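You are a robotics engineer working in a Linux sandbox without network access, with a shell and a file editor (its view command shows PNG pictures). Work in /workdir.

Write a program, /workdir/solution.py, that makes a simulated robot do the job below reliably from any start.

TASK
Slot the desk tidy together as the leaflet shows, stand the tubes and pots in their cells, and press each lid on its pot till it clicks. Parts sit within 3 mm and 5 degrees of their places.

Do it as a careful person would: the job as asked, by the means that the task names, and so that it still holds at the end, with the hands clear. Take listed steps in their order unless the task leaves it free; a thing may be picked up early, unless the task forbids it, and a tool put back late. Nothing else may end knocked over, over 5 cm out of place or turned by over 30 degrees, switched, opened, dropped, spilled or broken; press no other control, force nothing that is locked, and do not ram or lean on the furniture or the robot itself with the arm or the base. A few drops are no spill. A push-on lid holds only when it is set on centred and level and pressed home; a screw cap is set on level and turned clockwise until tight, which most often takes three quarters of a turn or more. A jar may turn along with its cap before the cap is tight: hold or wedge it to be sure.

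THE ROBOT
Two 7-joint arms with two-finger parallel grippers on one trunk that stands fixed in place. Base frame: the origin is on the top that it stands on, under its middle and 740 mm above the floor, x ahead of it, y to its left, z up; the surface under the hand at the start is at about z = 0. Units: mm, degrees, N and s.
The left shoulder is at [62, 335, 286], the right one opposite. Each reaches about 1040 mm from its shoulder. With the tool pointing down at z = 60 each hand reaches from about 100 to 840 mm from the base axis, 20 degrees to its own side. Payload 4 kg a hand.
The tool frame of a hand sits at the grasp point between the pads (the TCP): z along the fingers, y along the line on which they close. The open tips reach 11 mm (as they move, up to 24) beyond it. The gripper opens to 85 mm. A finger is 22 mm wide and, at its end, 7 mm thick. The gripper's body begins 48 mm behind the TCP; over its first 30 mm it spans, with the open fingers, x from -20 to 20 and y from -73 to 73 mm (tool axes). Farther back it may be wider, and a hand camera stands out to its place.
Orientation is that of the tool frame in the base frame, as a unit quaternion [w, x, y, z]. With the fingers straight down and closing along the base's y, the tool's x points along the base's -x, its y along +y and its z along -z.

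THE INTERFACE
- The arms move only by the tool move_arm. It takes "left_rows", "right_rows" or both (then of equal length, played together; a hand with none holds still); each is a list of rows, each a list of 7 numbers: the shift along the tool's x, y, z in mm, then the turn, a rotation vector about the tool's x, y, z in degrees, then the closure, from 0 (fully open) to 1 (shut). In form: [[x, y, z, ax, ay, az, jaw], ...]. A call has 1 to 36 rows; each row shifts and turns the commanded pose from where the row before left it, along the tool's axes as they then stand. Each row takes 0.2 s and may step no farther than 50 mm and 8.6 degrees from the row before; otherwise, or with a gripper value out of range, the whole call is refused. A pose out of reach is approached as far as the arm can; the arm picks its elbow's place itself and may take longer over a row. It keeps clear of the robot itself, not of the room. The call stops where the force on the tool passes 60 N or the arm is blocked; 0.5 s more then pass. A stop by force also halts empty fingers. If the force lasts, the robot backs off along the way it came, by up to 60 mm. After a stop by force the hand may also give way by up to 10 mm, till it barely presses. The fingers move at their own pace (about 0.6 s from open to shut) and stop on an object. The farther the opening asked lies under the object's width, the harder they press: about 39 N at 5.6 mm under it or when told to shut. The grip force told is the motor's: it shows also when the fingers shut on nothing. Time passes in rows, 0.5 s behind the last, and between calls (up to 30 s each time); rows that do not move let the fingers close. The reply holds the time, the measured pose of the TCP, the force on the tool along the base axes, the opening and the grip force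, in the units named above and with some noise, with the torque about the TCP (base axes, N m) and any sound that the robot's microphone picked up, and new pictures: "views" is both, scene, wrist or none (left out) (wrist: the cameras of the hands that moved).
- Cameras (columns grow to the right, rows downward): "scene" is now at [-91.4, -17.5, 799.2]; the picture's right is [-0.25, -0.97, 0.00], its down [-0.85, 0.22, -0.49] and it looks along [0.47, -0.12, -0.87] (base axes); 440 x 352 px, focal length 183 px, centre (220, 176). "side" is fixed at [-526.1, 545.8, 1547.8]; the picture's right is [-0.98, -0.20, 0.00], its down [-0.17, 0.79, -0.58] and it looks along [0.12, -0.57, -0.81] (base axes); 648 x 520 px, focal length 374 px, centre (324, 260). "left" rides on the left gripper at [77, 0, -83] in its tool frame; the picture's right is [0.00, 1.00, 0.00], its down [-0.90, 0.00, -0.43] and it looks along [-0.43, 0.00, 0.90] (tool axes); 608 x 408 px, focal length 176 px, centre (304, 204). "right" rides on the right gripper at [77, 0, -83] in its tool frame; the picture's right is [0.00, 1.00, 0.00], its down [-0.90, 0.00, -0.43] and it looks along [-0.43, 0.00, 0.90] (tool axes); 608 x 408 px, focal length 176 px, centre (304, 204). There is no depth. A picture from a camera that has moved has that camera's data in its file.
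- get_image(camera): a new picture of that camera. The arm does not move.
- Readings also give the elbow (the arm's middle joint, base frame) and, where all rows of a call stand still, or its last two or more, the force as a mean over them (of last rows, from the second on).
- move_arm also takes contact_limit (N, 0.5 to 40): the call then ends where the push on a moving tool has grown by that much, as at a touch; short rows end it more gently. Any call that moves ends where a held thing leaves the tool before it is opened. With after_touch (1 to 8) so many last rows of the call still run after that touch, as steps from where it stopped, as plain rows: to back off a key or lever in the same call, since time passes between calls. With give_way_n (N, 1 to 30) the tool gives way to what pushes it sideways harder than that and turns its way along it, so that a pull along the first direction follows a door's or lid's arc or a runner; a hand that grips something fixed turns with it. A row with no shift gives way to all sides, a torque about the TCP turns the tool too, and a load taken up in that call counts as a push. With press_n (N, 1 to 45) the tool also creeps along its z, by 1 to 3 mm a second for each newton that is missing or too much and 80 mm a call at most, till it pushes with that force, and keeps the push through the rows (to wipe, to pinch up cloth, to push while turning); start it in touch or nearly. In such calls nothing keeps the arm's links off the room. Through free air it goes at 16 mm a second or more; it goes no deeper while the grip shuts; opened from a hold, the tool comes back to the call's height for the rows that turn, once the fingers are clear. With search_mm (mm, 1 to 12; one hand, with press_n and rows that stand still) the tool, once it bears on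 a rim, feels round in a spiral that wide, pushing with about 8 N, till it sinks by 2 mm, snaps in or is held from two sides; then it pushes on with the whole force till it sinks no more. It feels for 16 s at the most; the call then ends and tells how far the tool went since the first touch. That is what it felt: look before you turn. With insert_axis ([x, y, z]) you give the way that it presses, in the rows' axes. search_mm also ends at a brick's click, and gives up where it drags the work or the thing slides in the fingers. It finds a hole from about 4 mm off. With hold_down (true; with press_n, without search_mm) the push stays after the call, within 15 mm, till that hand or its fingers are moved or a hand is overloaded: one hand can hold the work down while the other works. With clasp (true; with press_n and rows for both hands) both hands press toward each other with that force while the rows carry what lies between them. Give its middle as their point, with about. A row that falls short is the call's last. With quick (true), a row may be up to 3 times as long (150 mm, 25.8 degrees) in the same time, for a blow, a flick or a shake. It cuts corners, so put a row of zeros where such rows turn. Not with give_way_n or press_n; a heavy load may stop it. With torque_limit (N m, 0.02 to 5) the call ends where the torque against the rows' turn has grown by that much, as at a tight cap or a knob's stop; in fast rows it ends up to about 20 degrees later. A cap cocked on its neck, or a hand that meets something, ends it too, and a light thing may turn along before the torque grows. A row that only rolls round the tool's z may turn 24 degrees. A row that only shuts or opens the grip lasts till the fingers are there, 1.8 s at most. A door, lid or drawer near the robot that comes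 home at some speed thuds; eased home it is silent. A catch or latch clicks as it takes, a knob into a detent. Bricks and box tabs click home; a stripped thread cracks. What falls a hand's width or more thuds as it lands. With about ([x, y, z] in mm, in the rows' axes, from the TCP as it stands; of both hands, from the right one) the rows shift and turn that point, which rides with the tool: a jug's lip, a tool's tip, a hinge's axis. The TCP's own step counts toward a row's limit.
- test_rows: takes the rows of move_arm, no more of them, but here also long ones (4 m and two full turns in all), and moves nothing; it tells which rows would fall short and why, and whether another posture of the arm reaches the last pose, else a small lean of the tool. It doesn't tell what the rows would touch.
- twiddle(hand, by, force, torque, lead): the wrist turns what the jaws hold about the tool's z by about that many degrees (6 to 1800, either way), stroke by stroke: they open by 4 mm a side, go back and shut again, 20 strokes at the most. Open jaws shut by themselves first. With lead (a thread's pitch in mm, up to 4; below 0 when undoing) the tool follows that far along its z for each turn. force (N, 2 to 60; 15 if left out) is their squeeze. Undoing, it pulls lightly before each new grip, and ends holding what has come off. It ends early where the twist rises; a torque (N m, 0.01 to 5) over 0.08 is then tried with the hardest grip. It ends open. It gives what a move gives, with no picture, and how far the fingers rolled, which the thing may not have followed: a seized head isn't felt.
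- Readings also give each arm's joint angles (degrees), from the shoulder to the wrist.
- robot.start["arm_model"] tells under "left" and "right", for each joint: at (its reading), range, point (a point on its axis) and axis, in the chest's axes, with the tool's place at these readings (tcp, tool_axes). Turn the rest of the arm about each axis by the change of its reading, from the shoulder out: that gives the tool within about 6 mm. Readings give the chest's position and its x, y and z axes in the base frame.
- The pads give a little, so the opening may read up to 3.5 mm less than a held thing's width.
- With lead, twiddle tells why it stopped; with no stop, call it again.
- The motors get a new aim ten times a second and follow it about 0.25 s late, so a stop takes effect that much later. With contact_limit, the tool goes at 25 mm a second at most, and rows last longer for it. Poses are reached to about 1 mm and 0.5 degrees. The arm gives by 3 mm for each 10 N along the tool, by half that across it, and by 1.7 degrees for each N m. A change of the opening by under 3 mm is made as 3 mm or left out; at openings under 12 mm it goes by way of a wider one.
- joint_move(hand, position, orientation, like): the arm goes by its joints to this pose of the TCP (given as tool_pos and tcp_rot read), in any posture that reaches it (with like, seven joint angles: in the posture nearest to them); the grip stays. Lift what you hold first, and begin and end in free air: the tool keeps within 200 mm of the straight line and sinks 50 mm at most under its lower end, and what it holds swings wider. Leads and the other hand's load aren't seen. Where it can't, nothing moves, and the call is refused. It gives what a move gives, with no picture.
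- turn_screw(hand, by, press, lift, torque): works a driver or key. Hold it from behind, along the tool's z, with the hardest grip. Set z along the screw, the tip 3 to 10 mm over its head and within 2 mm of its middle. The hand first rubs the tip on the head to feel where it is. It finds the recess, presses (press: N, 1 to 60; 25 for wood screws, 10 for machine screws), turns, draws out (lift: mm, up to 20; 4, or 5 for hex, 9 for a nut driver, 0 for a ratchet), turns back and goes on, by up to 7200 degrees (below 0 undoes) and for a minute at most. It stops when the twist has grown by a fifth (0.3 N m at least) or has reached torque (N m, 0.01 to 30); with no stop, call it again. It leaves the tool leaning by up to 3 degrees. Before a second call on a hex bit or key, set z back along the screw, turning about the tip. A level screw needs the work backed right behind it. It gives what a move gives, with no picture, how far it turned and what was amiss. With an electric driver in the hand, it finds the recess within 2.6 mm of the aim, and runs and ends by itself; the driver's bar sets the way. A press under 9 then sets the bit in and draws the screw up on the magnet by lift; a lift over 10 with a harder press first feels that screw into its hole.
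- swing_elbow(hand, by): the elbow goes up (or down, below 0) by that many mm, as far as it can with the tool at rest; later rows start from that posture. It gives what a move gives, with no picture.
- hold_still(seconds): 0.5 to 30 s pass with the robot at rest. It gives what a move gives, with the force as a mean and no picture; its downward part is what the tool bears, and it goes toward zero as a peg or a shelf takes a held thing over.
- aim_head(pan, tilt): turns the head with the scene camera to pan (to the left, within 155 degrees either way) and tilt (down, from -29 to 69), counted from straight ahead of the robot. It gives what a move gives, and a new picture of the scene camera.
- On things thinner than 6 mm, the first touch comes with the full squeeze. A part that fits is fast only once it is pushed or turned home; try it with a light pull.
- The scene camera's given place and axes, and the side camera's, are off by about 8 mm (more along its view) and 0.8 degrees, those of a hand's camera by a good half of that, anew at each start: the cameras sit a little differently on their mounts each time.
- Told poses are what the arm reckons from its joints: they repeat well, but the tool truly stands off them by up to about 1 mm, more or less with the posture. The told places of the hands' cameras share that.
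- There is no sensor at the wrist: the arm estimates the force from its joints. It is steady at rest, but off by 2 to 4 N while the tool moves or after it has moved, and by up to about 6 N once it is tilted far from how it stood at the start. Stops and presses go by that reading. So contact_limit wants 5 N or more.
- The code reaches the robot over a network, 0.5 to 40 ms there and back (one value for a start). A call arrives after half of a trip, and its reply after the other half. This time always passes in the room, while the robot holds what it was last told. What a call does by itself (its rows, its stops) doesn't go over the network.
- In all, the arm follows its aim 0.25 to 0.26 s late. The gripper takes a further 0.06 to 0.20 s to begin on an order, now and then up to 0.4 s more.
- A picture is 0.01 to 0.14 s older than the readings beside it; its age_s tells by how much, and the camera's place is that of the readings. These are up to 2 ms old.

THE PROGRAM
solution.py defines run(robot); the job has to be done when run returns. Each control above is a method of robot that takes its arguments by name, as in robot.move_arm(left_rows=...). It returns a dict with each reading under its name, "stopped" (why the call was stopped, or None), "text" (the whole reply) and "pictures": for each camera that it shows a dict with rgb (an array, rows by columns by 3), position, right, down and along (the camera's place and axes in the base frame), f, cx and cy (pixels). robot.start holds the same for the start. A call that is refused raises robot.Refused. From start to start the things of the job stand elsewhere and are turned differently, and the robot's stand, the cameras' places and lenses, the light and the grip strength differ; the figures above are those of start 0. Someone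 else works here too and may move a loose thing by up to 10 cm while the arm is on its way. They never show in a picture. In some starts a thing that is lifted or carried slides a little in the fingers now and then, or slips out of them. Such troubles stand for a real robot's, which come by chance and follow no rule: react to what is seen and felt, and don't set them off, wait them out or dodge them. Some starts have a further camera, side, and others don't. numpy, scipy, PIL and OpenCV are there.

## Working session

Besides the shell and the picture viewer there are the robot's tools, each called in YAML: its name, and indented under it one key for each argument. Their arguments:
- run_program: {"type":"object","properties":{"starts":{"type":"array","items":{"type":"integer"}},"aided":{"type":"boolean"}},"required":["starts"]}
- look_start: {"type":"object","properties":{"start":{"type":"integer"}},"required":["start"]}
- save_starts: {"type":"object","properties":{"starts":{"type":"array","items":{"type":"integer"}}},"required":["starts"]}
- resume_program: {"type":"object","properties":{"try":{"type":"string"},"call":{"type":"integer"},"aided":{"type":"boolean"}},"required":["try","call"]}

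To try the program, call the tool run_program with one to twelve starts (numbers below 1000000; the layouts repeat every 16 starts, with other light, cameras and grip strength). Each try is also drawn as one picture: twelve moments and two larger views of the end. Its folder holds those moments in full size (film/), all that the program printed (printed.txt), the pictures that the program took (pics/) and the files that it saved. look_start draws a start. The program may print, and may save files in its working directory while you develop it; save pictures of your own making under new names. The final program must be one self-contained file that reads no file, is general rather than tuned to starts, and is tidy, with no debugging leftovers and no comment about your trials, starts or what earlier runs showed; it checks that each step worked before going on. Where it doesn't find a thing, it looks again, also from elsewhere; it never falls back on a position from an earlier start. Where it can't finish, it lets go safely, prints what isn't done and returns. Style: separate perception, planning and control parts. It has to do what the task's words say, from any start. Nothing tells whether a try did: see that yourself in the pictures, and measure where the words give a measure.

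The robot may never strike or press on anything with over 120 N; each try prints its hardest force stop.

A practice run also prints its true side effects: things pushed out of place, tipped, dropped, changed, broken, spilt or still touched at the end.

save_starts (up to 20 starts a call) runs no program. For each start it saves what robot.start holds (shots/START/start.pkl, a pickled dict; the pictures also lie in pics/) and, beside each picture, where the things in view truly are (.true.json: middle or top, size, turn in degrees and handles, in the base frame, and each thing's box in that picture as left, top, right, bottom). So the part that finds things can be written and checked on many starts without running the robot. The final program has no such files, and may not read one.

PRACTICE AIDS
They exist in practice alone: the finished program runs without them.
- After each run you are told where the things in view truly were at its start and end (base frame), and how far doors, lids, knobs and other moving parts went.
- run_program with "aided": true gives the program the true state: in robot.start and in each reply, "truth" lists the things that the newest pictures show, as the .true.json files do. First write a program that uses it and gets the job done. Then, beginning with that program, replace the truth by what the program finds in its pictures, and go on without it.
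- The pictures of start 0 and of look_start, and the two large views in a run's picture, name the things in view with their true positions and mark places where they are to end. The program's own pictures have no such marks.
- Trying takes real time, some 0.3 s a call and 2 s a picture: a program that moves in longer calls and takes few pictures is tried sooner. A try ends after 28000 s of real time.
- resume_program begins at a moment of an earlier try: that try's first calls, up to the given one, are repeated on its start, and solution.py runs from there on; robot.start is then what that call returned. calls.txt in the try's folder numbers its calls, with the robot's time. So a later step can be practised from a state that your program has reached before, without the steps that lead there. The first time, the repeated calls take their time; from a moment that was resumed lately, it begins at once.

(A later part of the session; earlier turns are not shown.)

```bash
cd /workdir/dev; cat drops.py rec.py dd.py sy.py b.py; cat a.py
```

```text
# ---- deliberate releases on the way ----
_carry=Job.carry_over
_D={}
_PANELS=True
def _drop_carry(self,target):
    part=self.hold.part
    if part not in _D and part in _D['which']:
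        _D[part]=1; a=self.arm; rng=_D['rng']; h=self.carrying_height()
        R=route(a,self.tool_for(target).at_height(h),h)
        n=int(rng.choice([1,2,2,3,3,4,len(R)//2+1,len(R)-1]))
        rows=a._rows(R[:n+2])
        for r in rows[n:]:
            r[6]=1-(part.width+8)/85; r[3]+=rng.normal()*_D['spin']
            k=np.linalg.norm(r[3:6]); r[3:6]=[float(x*min(1,8.5/max(k,1e-6))) for x in r[3:6]]
        a.asked=part.width+8
        a.reply=a.robot.move_arm(**{a.side+'_rows':rows[:36]}); a.aim=a.pose
        log('EVENT drop',part.name,n,a.pose.pos)
        a.hold=None; raise Dropped(a.pose.pos)
    return _carry(self,target)
Job.carry_over=_drop_carry
_run2=run
def run(robot):
    seed=int(abs(robot.start['left_tool_pos'][0])*10+abs(robot.start['right_tool_pos'][1])*70)
    _D.update(rng=np.random.default_rng(seed),which=PARTS[:7] if _PANELS else PARTS[7:],spin=2.0)
    if _PANELS:
        del PARTS[7:]; del STEPS[4:]
        Job.review=lambda self,p: None
    _run2(robot)


# ---- development recorder ----
import pickle as _pk, sys as _sys, time as _tm
np.set_printoptions(precision=1,suppress=True,linewidth=200)
_S={'truth':[], 'n':0, 'time':0}
_LOGF=open('log.txt','w')
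def log(*a):
    print(f"{_S['time']:.0f} v{_S['n']-1}",*a,file=_LOGF,flush=True)
_look=Arm.look
def _rec_look(self,*a,**k):
    v=_look(self,*a,**k)
    f=_sys._getframe(1); tags=[]
    while f and len(tags)<4: tags.append(f.f_code.co_name); f=f.f_back
    _S['truth']=self.reply.get('truth') or []; _S['n']+=1; _S['time']=self.reply['time']
    with open('views.pkl','ab') as fh:
        _pk.dump(dict(tag='<'.join(tags),side=self.side,rgb=v.rgb.astype(np.uint8),f=v.focal,tool=(v.tool.pos,v.tool.rot),opening=v.opening,
                  mount=(self.mount.pos,self.mount.rot),time=self.reply['time'],truth=self.reply.get('truth')),fh)
    return v
Arm.look=_rec_look
def _extra(r): return [l[:170] for l in r['text'].split('\n') if l.strip() and not l.startswith(('left_','right_','time','chest','head','left joints','right joints','stopped','pictures','stops so far'))]
def _short(s): return s and ('TOUCH' if 'changed by as much' in s else s[-90:])
_follow=Arm.follow
def _rec_follow(self,poses,**o):
    try: s=_follow(self,poses,**o)
    except Dropped: log('   ! DROP',_short(self.reply['stopped']),_extra(self.reply),self.opening); raise
    _S['time']=self.reply['time']
    e=_extra(self.reply) if 'views' not in o else [l for l in _extra(self.reply) if 'heard' in l]
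    if (s and 'changed by as much' not in s) or e: log('   !',_short(s),e,self.pose.pos,self.joints.round())
    return s
Arm.follow=_rec_follow
_sw=Arm.swing_to
def _rec_sw(self,goal):
    j=self.joints; t=self.reply['time']; _sw(self,goal)
    if abs(self.joints[2])>12 or self.reply['stopped'] or self.reply['time']==t: log('   swing',j.round(),'->',self.joints.round(),self.pose.pos-goal.pos,round(self.reply['time']-t,1),self.reply['stopped'])
Arm.swing_to=_rec_sw
_NAME={p:p.name.replace(' tube',' pen tube').replace(' pot',' little pot' if p in POTS else ' pot') for p in PARTS}
for _p in SLOPING: _NAME[_p]='sloping panel'
def _tr(name,near=None):
    T=[t for t in _S['truth'] if t['name']==name]
    if near is not None: T.sort(key=lambda t:np.linalg.norm(np.array(t['centre'])-near))
    return T[0] if T else None
def _mid(p): return np.array([0,0,36.5 if p in SLOPING else p.height/2])
def _err(p,pose):
    t=pose and _tr(_NAME[p],pose.apply(_mid(p)))
    return f"err{pose.local(t['centre'])-_mid(p)} tilt{t['tilt']}" if t else ''
def _berr(pose):
    t=_tr('grooved base')
    return f"berr{pose.local(t['centre'])[:2]} {wrap(t['yaw']-pose.yaw):.1f}" if t else ''
def _fit(f): return f"s{f.share():.2f} n{f.count()} fl{f.count(FLUTES)}"
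def _arm(j): a=j.arm; return f"{a.pose.pos} F{a.force} op{a.opening} {_short(a.reply['stopped']) or ''}"
def _held(j):
    h=j.hold
    if not h: return ''
    d=h.taken@h.grasp.inverse(); sl=np.r_[d.apply(_mid(h.part))-_mid(h.part),turn_vector(d.rot)]
    return (f"SLIP{sl} " if np.abs(sl).max()>.01 else '')+'held '+_err(h.part,h.pose(j.arm.pose))
def note(tag,*a):
    if tag in('judged','drags'): pass
    elif tag=='neighbour':
        if a[1].share()<=.3 or apart(a[1].pose,a[2])>2 or a[1].pose.tilt>1: log('  neighbour',a[0].name,_fit(a[1]),a[2].local(a[1].pose.pos),round(a[1].pose.tilt),_err(a[0],a[1].pose))
    elif tag=='checked':
        j,p,f,g=a; T=_S['truth']; log('  checked',_fit(f),_err(p,f.pose),'guess',_err(p,g),'moved',g.local(f.pose.pos),turn_vector(g.rot.T@f.pose.rot))
    elif tag=='play': log('  play',_fit(a[0]),a[1].pos[:2],round(a[1].yaw,1))
    elif tag=='trouble':
        import traceback; log('TROUBLE',traceback.format_exc())
    elif tag=='drag': q=a[0]; log('DRAG',q.arm.side,'pull' if q.on_face else 'push',round(q.cost),q.tool.pos,q.shift)
    elif tag=='searched':
        j,p,s,place=a; sc=j.scene
        if not s.pose: return log('  searched nothing',place)
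        log('  searched',p.name,f"{s.sureness:.2f}",s.pose.pos,round(s.pose.tilt),_err(p,s.pose))
        with open('scenes.pkl','ab') as fh:
            _pk.dump(dict(part=p.name,n=_S['n'],place=place,base=(sc.base.pos,sc.base.rot),racks=[(q.pos,q.rot) for q in sc.racks.values()],
              loose={k.name:(q.pos,q.rot) for k,q in sc.loose.items()},fitted=[k.name for k in sc.fitted],truth=[t for t in _S['truth'] if t['name']==_NAME[p]]),fh)
    elif tag in('handover','standing up'):
        q=a[1]; log('PINCH',a[0].name,q and f'{q.arm.side} {q.cost:.0f} {q.tool.pos} lean{180-q.tool.tilt:.0f} w{q.width:.1f} to{q.goal.tilt:.0f}')
    elif tag in('pinching','pinched'): log(' ',tag,_arm(a[0]),'off',a[0].arm.pose.pos-a[1].tool.pos)
    elif tag=='offered': j,p,f,pose,g,q=a; log(' ',tag,_fit(f),_err(p,f.pose),'own',_err(p,pose),round(pose.tilt,1),'guess',_err(p,g),q and f'{q.cost:.0f} {q.grasp.pos}')
    elif tag=='found' or (tag=='confirm' and len(a)==2): log(' ',tag,a[0].name,f"{a[1].sureness:.2f}",a[1].pose and a[1].pose.pos[:2],_err(a[0],a[1].pose))
    elif tag=='confirm': log(' ',tag,_fit(a[1]),'own',_fit(a[2]),_err(a[0],a[2].pose))
    elif tag=='calibrated': d=CAMERA_MOUNT.inverse()@a[0]; log(tag,d.pos,turn_vector(d.rot),_fit(a[1]),a[1].pose.pos,_berr(a[1].pose))
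    elif tag=='rack': log(tag,a[1].pose.pos,round(a[1].pose.yaw,1),_fit(a[1]),'other',_fit(a[2]))
    elif tag in('track','refound'): log(' ',tag,_fit(a[1]),'moved',a[0].scene.base.local(a[1].pose.pos)[:2],_berr(a[1].pose),_held(a[0]))
    elif tag=='plan': q=a[1]; log('PART',a[0].name,q.arm.side,round(q.cost),q.grasp.pos,round(math.degrees(math.acos(-q.grasp.rot[2,2]))),q.spin_from,q.spin_to)
    elif tag=='seated': log(' ',tag,a[1],round(a[2],1),_arm(a[0]),_held(a[0]))
    elif tag=='inspect':
        j,p,f,pose=a; t=_tr(_NAME[p],f.pose.apply(_mid(p))); b=_tr('grooved base')
        log(' ',tag,p.name,_fit(f),(pose.pos-j.scene.place(p).pos)[:2],t and b and f"TRUE{level(*b['centre'][:2],0,b['yaw']).local(t['centre'])-p.home.apply(_mid(p))} tilt{t['tilt']}")
    elif tag=='lies': log(tag,_tr(_NAME[a[1]],a[0].arm.pose.pos*[1,1,0]),[t for t in _S['truth'] if t['tilt']>5])
    else: log(' ',tag,*[_arm(x) if isinstance(x,Scout) else x for x in a])
_run=run
def run(robot):
    try:
        _run(robot)
        _S['truth']=robot.get_image(camera='scene').get('truth') or []; b=_tr('grooved base')
        if b:
            B=level(*b['centre'][:2],0,b['yaw']); out=[]
            for p in PARTS:
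                want=p.home.apply(_mid(p)); t=_tr(_NAME[p],B.apply(want))
                out.append('-' if not t else f"{np.linalg.norm(B.local(t['centre'])-want):.1f}"+(f"/{t['tilt']}deg" if t['tilt']>1 else ''))
            print('off:',*out)
    finally: log('END'); print('time',_S['time'],'views',_S['n'])
from dv import *
import functools
@functools.lru_cache(1)
def vs(run): return views(run)
def cases(runs):
    out=[]
    for run in runs:
        f=rundir(run)+'/scenes.pkl'
        last=0
        if not os.path.exists(f): continue
        with open(f,'rb') as fh:
            while True:
                try: d=pickle.load(fh)
                except EOFError: break
                P={p.name:p for p in PARTS}
                sc=Scene(Pose(*d['base']),{r:Pose(*p) for r,p in zip(RACKS,d['racks'])},{P[n]:Pose(*q) for n,q in d['loose'].items()},{P[n]:P[n].home for n in d['fitted']})
                V=vs(run)[:d['n']]; k=0
                if run[0]==15:
                    while k<6 and 'overview' in V[-1-k].tag: k+=1
                else:
                    while 'look_round' in V[-1-k].tag and d['n']-k>last: k+=1
                last=d['n']
                T=sorted(d['truth'],key=lambda t:min([-np.linalg.norm(q.apply([0,0,36.5])-t['centre']) for p,q in sc.poses().items() if p in SLOPING],key=abs,default=0))
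                out.append(types.SimpleNamespace(run=run,n=d['n'],part=P[d['part']],scene=sc,views=V[-k:] if k else [],place=d['place'],truth=T[0] if T else None))
    return out
R15=[(15,s) for s in range(44,52)]
from dv import *
def setup(s):
    st=pickle.load(open(f'/workdir/shots/{s}/start.pkl','rb')); rb=types.SimpleNamespace(start=st); arms=[Arm(rb,'right'),Arm(rb,'left')]
    T=truth(s); b=T['grooved base']; sc=Scene(level(*b['centre'][:2],0,b['yaw']))
    ys=T['medium slotted panel']['centre'][1]; sc.racks={RACKS[0]:level(355,ys+212,0,-90),RACKS[1]:level(470,ys,0)}
    for p in PARTS:
        n=p.name.replace(' tube',' pen tube').replace(' pot',' little pot' if p in POTS else ' pot')
        if isinstance(p,Panel): sc.loose[p]=sc.seat(p)
        elif n in T: sc.loose[p]=level(*T[n]['centre'][:2],0)
    return sc,arms
from dv import *
from sy import setup
import time
_,arms=setup(3)
P={p.name:p for p in PARTS}
def scene(run,n):
    with open(rundir(run)+'/scenes.pkl','rb') as fh:
        while True:
            d=pickle.load(fh)
            if d['n']==n: return P[d['part']],Scene(Pose(*d['base']),{r:Pose(*p) for r,p in zip(RACKS,d['racks'])},{P[n]:Pose(*q) for n,q in d['loose'].items()},{P[n]:P[n].home for n in d['fitted']})
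if __name__=='__main__':
  for f in sorted(glob.glob('/tmp/pose_*.pkl')):
    run,n,pos,rot=pickle.load(open(f,'rb')); p,sc=scene(run,n); pose=sc.loose[p]=Pose(pos,rot)
    t=time.time();q=plan_handover(p,sc,arms)
    print(run,n,pose.pos,round(pose.tilt),q and (q.arm.side,round(q.cost),q.tool.pos,round(180-q.tool.tilt),round(q.width),q.goal.rot[:,2],'closing.normal',round(q.tool.rot[:,1]@pose.rot[:,0],2),'tips',q.tool.apply([[0,k*(q.width/2+9),tip_reach(q.width+11)] for k in(-1,1)])[:,2]),round(time.time()-t,1),flush=True)
# regression of the search for fallen panels: new code against the logged outcome
from dd import *
import re
run=sys.argv[1]; n,s=map(int,re.match(r'.*/(\d+)_start(\d+)',run).groups())
if n==30: sys.exit()
old={}
for l in open(run+'/log.txt'):
    m=re.match(r'\d+ v(\d+) +searched .*panel( \d)? (\d\.\d\d) .*err\[(.*)\]',l)
    if m: old[int(m[1])+1]=(float(m[3]),np.linalg.norm(np.array(m[4].split(),float)))
seen=[]
for c in cases([(n,s)]):
    if not isinstance(c.part,Panel) or not c.truth or len(c.views)<2 or c.n not in old: continue
    t=np.array(c.truth['centre'])
    if any(np.linalg.norm(t-u)<6 for u in seen) or np.linalg.norm((t-c.place)[:2])>120: continue
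    seen.append(t)
    r=find_any_way(c.views,c.part,c.scene,c.place,150.)
    e=np.linalg.norm(r.pose.apply([0,0,36.5 if c.part in SLOPING else c.part.height/2])-t)
    print(n,s,c.n,c.part.name.replace(' ','_'),c.truth['tilt'],f'{old[c.n][0]:.2f} {old[c.n][1]:.1f} {r.sureness:.2f} {e:.1f}',flush=True)
```

```bash
cd /workdir; dev/build.sh dev/rec.py; cp -r dev/src /tmp/src_033; df -h /workdir | tail -1; du -sh runs
```

```text
2797 solution.py
/dev/vda        252G   20G   62G  25% /
18G	runs
```

run_program:
  starts: [103,113,128,130,131,132,133,134,136,137,138,139]
  aided: true

```text
start 103: the program ran to its end; ended at 900 s after 619 calls; force stops 0; side effects: none; picture: runs/033_start103/film.png
truly, at the start (base frame, mm): grooved base middle [329.0, 15.0, 8.0], turned -93.0 degrees; sloping panel middle [355.0, 263.0, 43.0], turned -90.0 degrees; sloping panel middle [355.0, 229.0, 43.0], turned -90.0 degrees; sloping panel middle [355.0, 195.0, 43.0], turned -90.0 degrees; sloping panel middle [355.0, 161.0, 43.0], turned -90.0 degrees; low slotted panel middle [436.0, 0.0, 23.0], turned -90.0 degrees; medium slotted panel middle [470.0, 0.0, 30.0], turned -90.0 degrees; tall slotted panel middle [504.0, 0.0, 37.0], turned -90.0 degrees; blue pen tube middle [536.0, -222.0, 56.0], turned -73.0 degrees; teal pen tube middle [487.0, -310.0, 50.0], turned 115.0 degrees; purple pen tube middle [89.0, -126.0, 44.0], turned -121.0 degrees; red little pot middle [280.0, -210.0, 31.0], turned 108.0 degrees; orange little pot middle [114.0, -45.0, 31.0], turned -32.0 degrees; yellow little pot middle [430.0, -146.0, 31.0], turned 52.0 degrees; red pot lid middle [181.0, 31.0, 13.0], turned 123.0 degrees; orange pot lid middle [149.0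, 143.0, 13.0], turned 175.0 degrees
truly, at the end (base frame, mm): grooved base middle [321.0, 14.0, 8.0], turned -93.0 degrees; sloping panel middle [325.0, 99.0, 44.0], turned -93.0 degrees; sloping panel middle [322.0, 43.0, 44.0], turned -93.0 degrees; sloping panel middle [319.0, -14.0, 44.0], turned -93.0 degrees; sloping panel middle [316.0, -69.0, 44.0], turned -93.0 degrees; low slotted panel middle [265.0, 17.0, 32.0], turned -93.0 degrees; medium slotted panel middle [320.0, 15.0, 39.0], turned -93.0 degrees; tall slotted panel middle [376.0, 12.0, 46.0], turned -93.0 degrees; blue pen tube middle [354.0, 69.0, 71.0], turned -35.0 degrees; teal pen tube middle [349.0, 13.0, 65.0], turned 162.0 degrees; purple pen tube middle [347.0, -43.0, 59.0], turned -5.0 degrees; red little pot middle [296.0, 71.0, 46.0], turned -114.0 degrees; orange little pot middle [293.0, 17.0, 46.0], turned -114.0 degrees; yellow little pot middle [291.0, -41.0, 46.0], turned 78.0 degrees; red pot lid middle [296.0, 71.0, 84.0], turned 110.0 degrees; orange pot lid middle [293.0, 17.0, 84.0], turned 152.0 degrees
off: 1.3/2deg 1.2/2deg 0.7 1.2/2deg 1.3 1.4 0.1 1.0 0.5 2.2 0.4 1.5 1.0 0.4 1.5 -
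time 899.9 views 145

start 113: the program ran to its end; ended at 856 s after 626 calls; force stops 0; side effects: none; picture: runs/033_start113/film.png
truly, at the start (base frame, mm): grooved base middle [311.0, -45.0, 8.0], turned -86.0 degrees; sloping panel middle [355.0, 213.0, 43.0], turned -90.0 degrees; sloping panel middle [355.0, 179.0, 43.0], turned -90.0 degrees; sloping panel middle [355.0, 145.0, 43.0], turned -90.0 degrees; sloping panel middle [355.0, 111.0, 43.0], turned -90.0 degrees; low slotted panel middle [436.0, -50.0, 23.0], turned -90.0 degrees; medium slotted panel middle [470.0, -50.0, 30.0], turned -90.0 degrees; tall slotted panel middle [504.0, -50.0, 37.0], turned -90.0 degrees; blue pen tube middle [344.0, -364.0, 56.0], turned -23.0 degrees; teal pen tube middle [159.0, -227.0, 50.0], turned -55.0 degrees; purple pen tube middle [463.0, -228.0, 44.0], turned -122.0 degrees; red little pot middle [250.0, -208.0, 31.0], turned -99.0 degrees; orange little pot middle [178.0, 7.0, 31.0], turned -134.0 degrees; yellow little pot middle [592.0, -321.0, 31.0], turned -123.0 degrees; red pot lid middle [135.0, -91.0, 13.0], turned 119.0 degrees; orange pot lid middle [576.0, 233.0, 13.0], turned 123.0 degrees
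truly, at the end (base frame, mm): grooved base middle [318.0, -45.0, 8.0], turned -86.0 degrees; sloping panel middle [312.0, 38.0, 44.0], turned -86.0 degrees; sloping panel middle [316.0, -18.0, 44.0], turned -86.0 degrees; sloping panel middle [320.0, -74.0, 44.0], turned -86.0 degrees; sloping panel middle [324.0, -130.0, 44.0], turned -86.0 degrees; low slotted panel middle [262.0, -50.0, 32.0], turned -86.0 degrees; medium slotted panel middle [318.0, -46.0, 39.0], turned -86.0 degrees; tall slotted panel middle [374.0, -42.0, 46.0], turned -86.0 degrees; blue pen tube middle [343.0, 14.0, 71.0], turned 41.0 degrees; teal pen tube middle [346.0, -42.0, 65.0], turned -30.0 degrees; purple pen tube middle [352.0, -98.0, 59.0], turned -109.0 degrees; red little pot middle [286.0, 10.0, 46.0], turned -123.0 degrees; orange little pot middle [290.0, -46.0, 46.0], turned -89.0 degrees; yellow little pot middle [293.0, -104.0, 46.0], turned -160.0 degrees; red pot lid middle [286.0, 10.0, 84.0], turned 84.0 degrees; orange pot lid middle [290.0, -46.0, 84.0], turned 77.0 degrees
off: 0.9 1.1 1.2 1.3 0.9 1.0 1.1 2.3 1.0 1.5 1.1 1.0 1.5 1.1 1.0 -
time 855.9 views 138

start 128: the program ran to its end; ended at 919 s after 612 calls; force stops 0; side effects: none; picture: runs/033_start128/film.png
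truly, at the start (base frame, mm): grooved base middle [230.0, -117.0, 8.0], turned -6.0 degrees; sloping panel middle [355.0, 163.0, 43.0], turned -90.0 degrees; sloping panel middle [355.0, 129.0, 43.0], turned -90.0 degrees; sloping panel middle [355.0, 95.0, 43.0], turned -90.0 degrees; sloping panel middle [355.0, 61.0, 43.0], turned -90.0 degrees; low slotted panel middle [436.0, -100.0, 23.0], turned -90.0 degrees; medium slotted panel middle [470.0, -100.0, 30.0], turned -90.0 degrees; tall slotted panel middle [504.0, -100.0, 37.0], turned -90.0 degrees; blue pen tube middle [424.0, -285.0, 56.0], turned 99.0 degrees; teal pen tube middle [391.0, -382.0, 50.0], turned 6.0 degrees; purple pen tube middle [110.0, -248.0, 44.0], turned -104.0 degrees; red little pot middle [177.0, -351.0, 31.0], turned -178.0 degrees; orange little pot middle [299.0, -243.0, 31.0], turned -86.0 degrees; yellow little pot middle [489.0, -409.0, 31.0], turned 30.0 degrees; red pot lid middle [193.0, 123.0, 13.0], turned -98.0 degrees; orange pot lid middle [482.0, 180.0, 13.0], turned 17.0 degrees
truly, at the end (base frame, mm): grooved base middle [232.0, -117.0, 8.0], turned -6.0 degrees; sloping panel middle [149.0, -110.0, 44.0], turned -6.0 degrees; sloping panel middle [205.0, -115.0, 44.0], turned -6.0 degrees; sloping panel middle [261.0, -121.0, 44.0], turned -6.0 degrees; sloping panel middle [316.0, -126.0, 44.0], turned -6.0 degrees; low slotted panel middle [228.0, -174.0, 32.0], turned -6.0 degrees; medium slotted panel middle [233.0, -118.0, 39.0], turned -6.0 degrees; tall slotted panel middle [239.0, -62.0, 46.0], turned -6.0 degrees; blue pen tube middle [180.0, -84.0, 71.0], turned 165.0 degrees; teal pen tube middle [236.0, -90.0, 65.0], turned 110.0 degrees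; purple pen tube middle [292.0, -95.0, 59.0], turned -81.0 degrees; red little pot middle [174.0, -140.0, 46.0], turned 57.0 degrees; orange little pot middle [230.0, -146.0, 46.0], turned -70.0 degrees; yellow little pot middle [286.0, -151.0, 46.0], turned 114.0 degrees; red pot lid middle [174.0, -140.0, 84.0], turned -114.0 degrees; orange pot lid middle [230.0, -146.0, 84.0], turned -29.0 degrees
off: 1.9 1.4 1.7 0.7 1.3 1.4 2.3 1.4 1.4 1.0 1.2 1.5 1.3 1.2 1.5 -
time 919.4 views 137

start 130: the program ran to its end; ended at 861 s after 590 calls; force stops 0; side effects: none; picture: runs/033_start130/film.png
truly, at the start (base frame, mm): grooved base middle [276.0, -60.0, 8.0], turned 6.0 degrees; sloping panel middle [355.0, 263.0, 43.0], turned -90.0 degrees; sloping panel middle [355.0, 229.0, 43.0], turned -90.0 degrees; sloping panel middle [355.0, 195.0, 43.0], turned -90.0 degrees; sloping panel middle [355.0, 161.0, 43.0], turned -90.0 degrees; low slotted panel middle [436.0, 0.0, 23.0], turned -90.0 degrees; medium slotted panel middle [470.0, 0.0, 30.0], turned -90.0 degrees; tall slotted panel middle [504.0, 0.0, 37.0], turned -90.0 degrees; blue pen tube middle [491.0, -310.0, 56.0], turned -43.0 degrees; teal pen tube middle [460.0, -198.0, 50.0], turned -17.0 degrees; purple pen tube middle [365.0, -253.0, 44.0], turned 57.0 degrees; red little pot middle [122.0, -17.0, 31.0], turned 92.0 degrees; orange little pot middle [361.0, -326.0, 31.0], turned 89.0 degrees; yellow little pot middle [247.0, -200.0, 31.0], turned -170.0 degrees; red pot lid middle [86.0, 116.0, 13.0], turned 68.0 degrees; orange pot lid middle [495.0, 259.0, 13.0], turned 102.0 degrees
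truly, at the end (base frame, mm): grooved base middle [277.0, -62.0, 8.0], turned 5.0 degrees; sloping panel middle [194.0, -70.0, 44.0], turned 5.0 degrees; sloping panel middle [250.0, -65.0, 44.0], turned 5.0 degrees; sloping panel middle [306.0, -59.0, 44.0], turned 5.0 degrees; sloping panel middle [361.0, -54.0, 44.0], turned 5.0 degrees; low slotted panel middle [283.0, -118.0, 32.0], turned 5.0 degrees; medium slotted panel middle [278.0, -62.0, 39.0], turned 5.0 degrees; tall slotted panel middle [273.0, -6.0, 46.0], turned 5.0 degrees; blue pen tube middle [219.0, -40.0, 71.0], turned 33.0 degrees; teal pen tube middle [275.0, -34.0, 65.0], turned 78.0 degrees; purple pen tube middle [330.0, -29.0, 59.0], turned 83.0 degrees; red little pot middle [225.0, -95.0, 46.0], turned 47.0 degrees; orange little pot middle [281.0, -90.0, 46.0], turned 170.0 degrees; yellow little pot middle [337.0, -85.0, 46.0], turned -115.0 degrees; red pot lid middle [225.0, -95.0, 84.0], turned 33.0 degrees; orange pot lid middle [281.0, -90.0, 84.0], turned 47.0 degrees
off: 1.1 1.2 1.3 0.9 0.9 1.0 1.1 0.4 0.5 1.0 1.4 1.6 1.8 1.4 1.6 -
time 861.3 views 137

start 131: the program ran to its end; ended at 1690 s after 675 calls; force stops 0; side effects: none; picture: runs/033_start131/film.png
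truly, at the start (base frame, mm): grooved base middle [228.0, -47.0, 8.0], turned 180.0 degrees; sloping panel middle [355.0, 263.0, 43.0], turned -90.0 degrees; sloping panel middle [355.0, 229.0, 43.0], turned -90.0 degrees; sloping panel middle [355.0, 195.0, 43.0], turned -90.0 degrees; sloping panel middle [355.0, 161.0, 43.0], turned -90.0 degrees; low slotted panel middle [436.0, 0.0, 23.0], turned -90.0 degrees; medium slotted panel middle [470.0, 0.0, 30.0], turned -90.0 degrees; tall slotted panel middle [504.0, 0.0, 37.0], turned -90.0 degrees; blue pen tube middle [437.0, -290.0, 56.0], turned 34.0 degrees; teal pen tube middle [333.0, -283.0, 50.0], turned 27.0 degrees; purple pen tube middle [567.0, -289.0, 44.0], turned 119.0 degrees; red little pot middle [197.0, -230.0, 31.0], turned 51.0 degrees; orange little pot middle [405.0, -182.0, 31.0], turned 105.0 degrees; yellow little pot middle [314.0, -198.0, 31.0], turned -47.0 degrees; red pot lid middle [370.0, 84.0, 13.0], turned -100.0 degrees; orange pot lid middle [261.0, 91.0, 13.0], turned 109.0 degrees
truly, at the end (base frame, mm): grooved base middle [227.0, -47.0, 8.0], turned 179.0 degrees; sloping panel middle [316.0, -49.0, 43.0], turned 179.0 degrees; sloping panel middle [280.0, -52.0, 17.0], turned -2.0 degrees; sloping panel middle [199.0, -47.0, 44.0], turned 179.0 degrees; sloping panel middle [143.0, -45.0, 44.0], turned 179.0 degrees; low slotted panel middle [436.0, 0.0, 23.0], turned -90.0 degrees; medium slotted panel middle [470.0, 0.0, 30.0], turned -90.0 degrees; tall slotted panel middle [504.0, 0.0, 37.0], turned -90.0 degrees; blue pen tube middle [437.0, -290.0, 56.0], turned 34.0 degrees; teal pen tube middle [333.0, -283.0, 50.0], turned 27.0 degrees; purple pen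 tube middle [567.0, -289.0, 44.0], turned 119.0 degrees; red little pot middle [197.0, -230.0, 31.0], turned 51.0 degrees; orange little pot middle [405.0, -182.0, 31.0], turned 105.0 degrees; yellow little pot middle [314.0, -198.0, 31.0], turned -47.0 degrees; red pot lid middle [370.0, 84.0, 13.0], turned -100.0 degrees; orange pot lid middle [261.0, 91.0, 13.0], turned 109.0 degrees
Not finished: the sloping panel 2 could not be taken.  Not fitted: sloping panel 2, tall slotted panel, medium slotted panel, low slotted panel, purple tube, teal tube, blue tube, red pot, orange pot, yellow pot, red pot lid, orange pot lid, yellow pot lid.
off: 5.1/7deg 36.7/90deg 0.7 0.7 296.6 247.7 208.4 451.3 234.2 264.4 227.6 241.5 230.0 152.8 135.1 -
time 1689.6 views 180

start 132: the program ran to its end; ended at 1013 s after 697 calls; force stops 0; side effects: none; picture: runs/033_start132/film.png
truly, at the start (base frame, mm): grooved base middle [170.0, -32.0, 8.0], turned 75.0 degrees; sloping panel middle [355.0, 263.0, 43.0], turned -90.0 degrees; sloping panel middle [355.0, 229.0, 43.0], turned -90.0 degrees; sloping panel middle [355.0, 195.0, 43.0], turned -90.0 degrees; sloping panel middle [355.0, 161.0, 43.0], turned -90.0 degrees; low slotted panel middle [436.0, 0.0, 23.0], turned -90.0 degrees; medium slotted panel middle [470.0, 0.0, 30.0], turned -90.0 degrees; tall slotted panel middle [504.0, 0.0, 37.0], turned -90.0 degrees; blue pen tube middle [572.0, -292.0, 56.0], turned 44.0 degrees; teal pen tube middle [426.0, -278.0, 50.0], turned -140.0 degrees; purple pen tube middle [469.0, -201.0, 44.0], turned 31.0 degrees; red little pot middle [362.0, -192.0, 31.0], turned -88.0 degrees; orange little pot middle [166.0, -218.0, 31.0], turned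 -76.0 degrees; yellow little pot middle [336.0, -301.0, 31.0], turned 115.0 degrees; red pot lid middle [159.0, 185.0, 13.0], turned -42.0 degrees; orange pot lid middle [328.0, 83.0, 13.0], turned -105.0 degrees
truly, at the end (base frame, mm): grooved base middle [168.0, -32.0, 8.0], turned 74.0 degrees; sloping panel middle [147.0, -113.0, 44.0], turned 74.0 degrees; sloping panel middle [162.0, -59.0, 44.0], turned 74.0 degrees; sloping panel middle [176.0, -6.0, 44.0], turned 74.0 degrees; sloping panel middle [191.0, 48.0, 44.0], turned 74.0 degrees; low slotted panel middle [223.0, -48.0, 32.0], turned 74.0 degrees; medium slotted panel middle [169.0, -33.0, 39.0], turned 75.0 degrees; tall slotted panel middle [115.0, -18.0, 46.0], turned 75.0 degrees; blue pen tube middle [126.0, -79.0, 71.0], turned 118.0 degrees; teal pen tube middle [142.0, -26.0, 65.0], turned -76.0 degrees; purple pen tube middle [155.0, 29.0, 59.0], turned -73.0 degrees; red little pot middle [182.0, -94.0, 46.0], turned -26.0 degrees; orange little pot middle [197.0, -40.0, 46.0], turned -41.0 degrees; yellow little pot middle [211.0, 14.0, 46.0], turned 165.0 degrees; red pot lid middle [182.0, -94.0, 84.0], turned -57.0 degrees; orange pot lid middle [197.0, -40.0, 84.0], turned -100.0 degrees
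off: 2.2 1.8 1.1 0.9 1.7 1.4 1.3 1.6 1.9 1.0 2.6 2.1 0.7 2.6 2.1 -
time 1013.4 views 142

start 133: the program ran to its end; ended at 872 s after 640 calls; force stops 0; side effects: none; picture: runs/033_start133/film.png
truly, at the start (base frame, mm): grooved base middle [294.0, -75.0, 8.0], turned -80.0 degrees; sloping panel middle [355.0, 213.0, 43.0], turned -90.0 degrees; sloping panel middle [355.0, 179.0, 43.0], turned -90.0 degrees; sloping panel middle [355.0, 145.0, 43.0], turned -90.0 degrees; sloping panel middle [355.0, 111.0, 43.0], turned -90.0 degrees; low slotted panel middle [436.0, -50.0, 23.0], turned -90.0 degrees; medium slotted panel middle [470.0, -50.0, 30.0], turned -90.0 degrees; tall slotted panel middle [504.0, -50.0, 37.0], turned -90.0 degrees; blue pen tube middle [541.0, -334.0, 56.0], turned -15.0 degrees; teal pen tube middle [360.0, -345.0, 50.0], turned -7.0 degrees; purple pen tube middle [72.0, -109.0, 44.0], turned -91.0 degrees; red little pot middle [458.0, -256.0, 31.0], turned 55.0 degrees; orange little pot middle [143.0, -115.0, 31.0], turned -1.0 degrees; yellow little pot middle [201.0, -262.0, 31.0], turned 2.0 degrees; red pot lid middle [172.0, 111.0, 13.0], turned 89.0 degrees; orange pot lid middle [573.0, 230.0, 13.0], turned -156.0 degrees
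truly, at the end (base frame, mm): grooved base middle [302.0, -77.0, 8.0], turned -80.0 degrees; sloping panel middle [287.0, 5.0, 44.0], turned -80.0 degrees; sloping panel middle [297.0, -50.0, 44.0], turned -80.0 degrees; sloping panel middle [307.0, -105.0, 44.0], turned -80.0 degrees; sloping panel middle [317.0, -160.0, 44.0], turned -80.0 degrees; low slotted panel middle [246.0, -88.0, 32.0], turned -80.0 degrees; medium slotted panel middle [302.0, -78.0, 39.0], turned -80.0 degrees; tall slotted panel middle [357.0, -67.0, 46.0], turned -80.0 degrees; blue pen tube middle [319.0, -17.0, 71.0], turned 36.0 degrees; teal pen tube middle [330.0, -71.0, 65.0], turned 43.0 degrees; purple pen tube middle [340.0, -127.0, 59.0], turned -50.0 degrees; red little pot middle [264.0, -25.0, 46.0], turned 95.0 degrees; orange little pot middle [274.0, -82.0, 46.0], turned 9.0 degrees; yellow little pot middle [285.0, -136.0, 46.0], turned -22.0 degrees; red pot lid middle [264.0, -25.0, 84.0], turned 90.0 degrees; orange pot lid middle [274.0, -82.0, 84.0], turned 155.0 degrees
off: 1.0 0.8 0.7 0.7 0.3 1.0 1.5 0.8 1.2 0.9 1.9 0.4 1.3 1.9 0.4 -
time 871.8 views 138

start 134: the program ran to its end; ended at 1026 s after 713 calls; force stops 0; side effects: none; picture: runs/033_start134/film.png
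truly, at the start (base frame, mm): grooved base middle [231.0, -17.0, 8.0], turned 109.0 degrees; sloping panel middle [355.0, 263.0, 43.0], turned -90.0 degrees; sloping panel middle [355.0, 229.0, 43.0], turned -90.0 degrees; sloping panel middle [355.0, 195.0, 43.0], turned -90.0 degrees; sloping panel middle [355.0, 161.0, 43.0], turned -90.0 degrees; low slotted panel middle [436.0, 0.0, 23.0], turned -90.0 degrees; medium slotted panel middle [470.0, 0.0, 30.0], turned -90.0 degrees; tall slotted panel middle [504.0, 0.0, 37.0], turned -90.0 degrees; blue pen tube middle [472.0, -148.0, 56.0], turned 179.0 degrees; teal pen tube middle [443.0, -288.0, 50.0], turned 177.0 degrees; purple pen tube middle [351.0, -197.0, 44.0], turned 154.0 degrees; red little pot middle [242.0, -184.0, 31.0], turned -29.0 degrees; orange little pot middle [455.0, -227.0, 31.0], turned 91.0 degrees; yellow little pot middle [352.0, -272.0, 31.0], turned -130.0 degrees; red pot lid middle [32.0, 148.0, 13.0], turned 63.0 degrees; orange pot lid middle [482.0, 302.0, 13.0], turned -156.0 degrees
truly, at the end (base frame, mm): grooved base middle [224.0, -17.0, 8.0], turned 108.0 degrees; sloping panel middle [250.0, -97.0, 44.0], turned 108.0 degrees; sloping panel middle [233.0, -44.0, 44.0], turned 108.0 degrees; sloping panel middle [216.0, 10.0, 44.0], turned 108.0 degrees; sloping panel middle [198.0, 63.0, 44.0], turned 108.0 degrees; low slotted panel middle [277.0, 1.0, 32.0], turned 108.0 degrees; medium slotted panel middle [224.0, -17.0, 39.0], turned 108.0 degrees; tall slotted panel middle [171.0, -35.0, 46.0], turned 108.0 degrees; blue pen tube middle [216.0, -78.0, 71.0], turned -143.0 degrees; teal pen tube middle [198.0, -25.0, 65.0], turned -125.0 degrees; purple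 pen tube middle [180.0, 28.0, 59.0], turned -128.0 degrees; red little pot middle [268.0, -62.0, 46.0], turned -11.0 degrees; orange little pot middle [251.0, -8.0, 46.0], turned 129.0 degrees; yellow little pot middle [233.0, 45.0, 46.0], turned -71.0 degrees; red pot lid middle [268.0, -62.0, 84.0], turned 21.0 degrees; orange pot lid middle [251.0, -8.0, 84.0], turned 142.0 degrees
off: 0.5 0.7 0.9 0.5 0.7 0.0 0.7 0.4 0.9 1.6 0.4 0.5 0.3 0.4 0.5 -
time 1026.3 views 151

start 136: the program ran to its end; ended at 1006 s after 698 calls; force stops 0; side effects: none; picture: runs/033_start136/film.png
truly, at the start (base frame, mm): grooved base middle [202.0, 18.0, 8.0], turned 117.0 degrees; sloping panel middle [355.0, 263.0, 43.0], turned -90.0 degrees; sloping panel middle [355.0, 229.0, 43.0], turned -90.0 degrees; sloping panel middle [355.0, 195.0, 43.0], turned -90.0 degrees; sloping panel middle [355.0, 161.0, 43.0], turned -90.0 degrees; low slotted panel middle [436.0, 0.0, 23.0], turned -90.0 degrees; medium slotted panel middle [470.0, 0.0, 30.0], turned -90.0 degrees; tall slotted panel middle [504.0, 0.0, 37.0], turned -90.0 degrees; blue pen tube middle [513.0, -268.0, 56.0], turned -125.0 degrees; teal pen tube middle [496.0, -161.0, 50.0], turned 161.0 degrees; purple pen tube middle [376.0, -147.0, 44.0], turned -110.0 degrees; red little pot middle [375.0, 86.0, 31.0], turned -72.0 degrees; orange little pot middle [296.0, -193.0, 31.0], turned -15.0 degrees; yellow little pot middle [336.0, -293.0, 31.0], turned 27.0 degrees; red pot lid middle [175.0, 219.0, 13.0], turned -20.0 degrees; orange pot lid middle [420.0, 308.0, 13.0], turned -66.0 degrees
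truly, at the end (base frame, mm): grooved base middle [198.0, 17.0, 8.0], turned 117.0 degrees; sloping panel middle [236.0, -57.0, 44.0], turned 117.0 degrees; sloping panel middle [211.0, -7.0, 44.0], turned 117.0 degrees; sloping panel middle [186.0, 43.0, 44.0], turned 117.0 degrees; sloping panel middle [160.0, 92.0, 44.0], turned 117.0 degrees; low slotted panel middle [249.0, 43.0, 32.0], turned 117.0 degrees; medium slotted panel middle [198.0, 18.0, 39.0], turned 117.0 degrees; tall slotted panel middle [148.0, -7.0, 46.0], turned 117.0 degrees; blue pen tube middle [198.0, -45.0, 71.0], turned -68.0 degrees; teal pen tube middle [173.0, 5.0, 65.0], turned -153.0 degrees; purple pen tube middle [149.0, 55.0, 59.0], turned -63.0 degrees; red little pot middle [249.0, -20.0, 46.0], turned 35.0 degrees; orange little pot middle [222.0, 29.0, 46.0], turned 61.0 degrees; yellow little pot middle [198.0, 81.0, 46.0], turned 102.0 degrees; red pot lid middle [249.0, -20.0, 84.0], turned -43.0 degrees; orange pot lid middle [222.0, 29.0, 84.0], turned -130.0 degrees
off: 1.0 1.1 1.4 0.5 1.4 1.0 1.2 1.6 0.7 0.8 0.7 1.2 1.5 0.7 1.2 -
time 1005.7 views 142

start 137: the program ran to its end; ended at 892 s after 656 calls; force stops 0; side effects: none; picture: runs/033_start137/film.png
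truly, at the start (base frame, mm): grooved base middle [327.0, -75.0, 8.0], turned -94.0 degrees; sloping panel middle [355.0, 163.0, 43.0], turned -90.0 degrees; sloping panel middle [355.0, 129.0, 43.0], turned -90.0 degrees; sloping panel middle [355.0, 95.0, 43.0], turned -90.0 degrees; sloping panel middle [355.0, 61.0, 43.0], turned -90.0 degrees; low slotted panel middle [436.0, -100.0, 23.0], turned -90.0 degrees; medium slotted panel middle [470.0, -100.0, 30.0], turned -90.0 degrees; tall slotted panel middle [504.0, -100.0, 37.0], turned -90.0 degrees; blue pen tube middle [486.0, -276.0, 56.0], turned -76.0 degrees; teal pen tube middle [270.0, -322.0, 50.0], turned 73.0 degrees; purple pen tube middle [361.0, -226.0, 44.0], turned -154.0 degrees; red little pot middle [198.0, -233.0, 31.0], turned -57.0 degrees; orange little pot middle [161.0, -131.0, 31.0], turned -34.0 degrees; yellow little pot middle [402.0, -354.0, 31.0], turned 113.0 degrees; red pot lid middle [115.0, -1.0, 13.0], turned 41.0 degrees; orange pot lid middle [476.0, 77.0, 13.0], turned 81.0 degrees
truly, at the end (base frame, mm): grooved base middle [323.0, -76.0, 8.0], turned -93.0 degrees; sloping panel middle [328.0, 8.0, 44.0], turned -93.0 degrees; sloping panel middle [325.0, -48.0, 44.0], turned -93.0 degrees; sloping panel middle [322.0, -104.0, 44.0], turned -93.0 degrees; sloping panel middle [318.0, -160.0, 44.0], turned -93.0 degrees; low slotted panel middle [267.0, -73.0, 32.0], turned -94.0 degrees; medium slotted panel middle [323.0, -76.0, 39.0], turned -93.0 degrees; tall slotted panel middle [379.0, -79.0, 46.0], turned -93.0 degrees; blue pen tube middle [354.0, -21.0, 71.0], turned -19.0 degrees; teal pen tube middle [351.0, -77.0, 65.0], turned 131.0 degrees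; purple pen tube middle [349.0, -133.0, 59.0], turned -48.0 degrees; red little pot middle [299.0, -18.0, 46.0], turned -39.0 degrees; orange little pot middle [294.0, -75.0, 46.0], turned 3.0 degrees; yellow little pot middle [292.0, -131.0, 46.0], turned 149.0 degrees; red pot lid middle [299.0, -18.0, 84.0], turned 8.0 degrees; orange pot lid middle [294.0, -75.0, 84.0], turned 78.0 degrees
off: 0.8 0.7 0.7 0.8 0.1 0.0 0.1 1.0 0.5 0.6 1.2 1.1 0.6 1.2 1.1 -
time 891.9 views 139

start 138: the program ran to its end; ended at 891 s after 619 calls; force stops 0; side effects: none; picture: runs/033_start138/film.png
truly, at the start (base frame, mm): grooved base middle [333.0, 15.0, 8.0], turned -88.0 degrees; sloping panel middle [355.0, 263.0, 43.0], turned -90.0 degrees; sloping panel middle [355.0, 229.0, 43.0], turned -90.0 degrees; sloping panel middle [355.0, 195.0, 43.0], turned -90.0 degrees; sloping panel middle [355.0, 161.0, 43.0], turned -90.0 degrees; low slotted panel middle [436.0, 0.0, 23.0], turned -90.0 degrees; medium slotted panel middle [470.0, 0.0, 30.0], turned -90.0 degrees; tall slotted panel middle [504.0, 0.0, 37.0], turned -90.0 degrees; blue pen tube middle [333.0, -306.0, 56.0], turned -151.0 degrees; teal pen tube middle [411.0, -260.0, 50.0], turned 49.0 degrees; purple pen tube middle [100.0, 87.0, 44.0], turned -77.0 degrees; red little pot middle [166.0, -59.0, 31.0], turned -156.0 degrees; orange little pot middle [288.0, -179.0, 31.0], turned -42.0 degrees; yellow little pot middle [98.0, -147.0, 31.0], turned 44.0 degrees; red pot lid middle [200.0, 109.0, 13.0], turned 15.0 degrees; orange pot lid middle [383.0, -166.0, 13.0], turned -162.0 degrees
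truly, at the end (base frame, mm): grooved base middle [336.0, 15.0, 8.0], turned -88.0 degrees; sloping panel middle [332.0, 99.0, 44.0], turned -88.0 degrees; sloping panel middle [334.0, 43.0, 44.0], turned -88.0 degrees; sloping panel middle [336.0, -13.0, 44.0], turned -88.0 degrees; sloping panel middle [338.0, -69.0, 44.0], turned -88.0 degrees; low slotted panel middle [279.0, 13.0, 32.0], turned -88.0 degrees; medium slotted panel middle [335.0, 14.0, 39.0], turned -88.0 degrees; tall slotted panel middle [391.0, 16.0, 46.0], turned -88.0 degrees; blue pen tube middle [362.0, 71.0, 71.0], turned -103.0 degrees; teal pen tube middle [364.0, 17.0, 65.0], turned 90.0 degrees; purple pen tube middle [365.0, -40.0, 59.0], turned 25.0 degrees; red little pot middle [305.0, 70.0, 46.0], turned -174.0 degrees; orange little pot middle [307.0, 14.0, 46.0], turned 29.0 degrees; yellow little pot middle [309.0, -41.0, 46.0], turned 65.0 degrees; red pot lid middle [305.0, 70.0, 84.0], turned 17.0 degrees; orange pot lid middle [307.0, 14.0, 84.0], turned -161.0 degrees
off: 1.2 1.1 1.1 1.1 1.4 1.4 1.0 0.9 1.0 0.9 1.1 1.0 1.4 1.1 1.0 -
time 891.3 views 153

start 139: the program ran to its end; ended at 778 s after 548 calls; force stops 0; side effects: none; picture: runs/033_start139/film.png
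truly, at the start (base frame, mm): grooved base middle [310.0, -54.0, 8.0], turned -86.0 degrees; sloping panel middle [355.0, 213.0, 43.0], turned -90.0 degrees; sloping panel middle [355.0, 179.0, 43.0], turned -90.0 degrees; sloping panel middle [355.0, 145.0, 43.0], turned -90.0 degrees; sloping panel middle [355.0, 111.0, 43.0], turned -90.0 degrees; low slotted panel middle [436.0, -50.0, 23.0], turned -90.0 degrees; medium slotted panel middle [470.0, -50.0, 30.0], turned -90.0 degrees; tall slotted panel middle [504.0, -50.0, 37.0], turned -90.0 degrees; blue pen tube middle [574.0, -342.0, 56.0], turned -114.0 degrees; teal pen tube middle [470.0, -226.0, 50.0], turned -97.0 degrees; purple pen tube middle [375.0, -238.0, 44.0], turned -7.0 degrees; red little pot middle [168.0, -248.0, 31.0], turned 24.0 degrees; orange little pot middle [164.0, -167.0, 31.0], turned 118.0 degrees; yellow little pot middle [495.0, -314.0, 31.0], turned -78.0 degrees; red pot lid middle [124.0, 59.0, 13.0], turned -70.0 degrees; orange pot lid middle [478.0, 91.0, 13.0], turned -90.0 degrees
truly, at the end (base frame, mm): grooved base middle [318.0, -55.0, 8.0], turned -85.0 degrees; sloping panel middle [311.0, 28.0, 44.0], turned -85.0 degrees; sloping panel middle [315.0, -27.0, 44.0], turned -85.0 degrees; sloping panel middle [320.0, -83.0, 44.0], turned -85.0 degrees; sloping panel middle [324.0, -139.0, 44.0], turned -85.0 degrees; low slotted panel middle [262.0, -60.0, 32.0], turned -85.0 degrees; medium slotted panel middle [317.0, -55.0, 39.0], turned -85.0 degrees; tall slotted panel middle [374.0, -51.0, 46.0], turned -85.0 degrees; blue pen tube middle [341.0, 3.0, 71.0], turned -59.0 degrees; teal pen tube middle [345.0, -53.0, 65.0], turned -62.0 degrees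; purple pen tube middle [350.0, -108.0, 59.0], turned -3.0 degrees; red little pot middle [285.0, 0.0, 46.0], turned 153.0 degrees; orange little pot middle [289.0, -57.0, 46.0], turned 143.0 degrees; yellow little pot middle [293.0, -112.0, 46.0], turned -44.0 degrees; red pot lid middle [285.0, 0.0, 84.0], turned -104.0 degrees; orange pot lid middle [289.0, -57.0, 84.0], turned -89.0 degrees
off: 0.9 0.8 0.7 1.4 0.9 1.0 0.2 0.8 1.0 0.2 1.7 1.2 2.3 1.7 1.2 -
time 778.3 views 134
```

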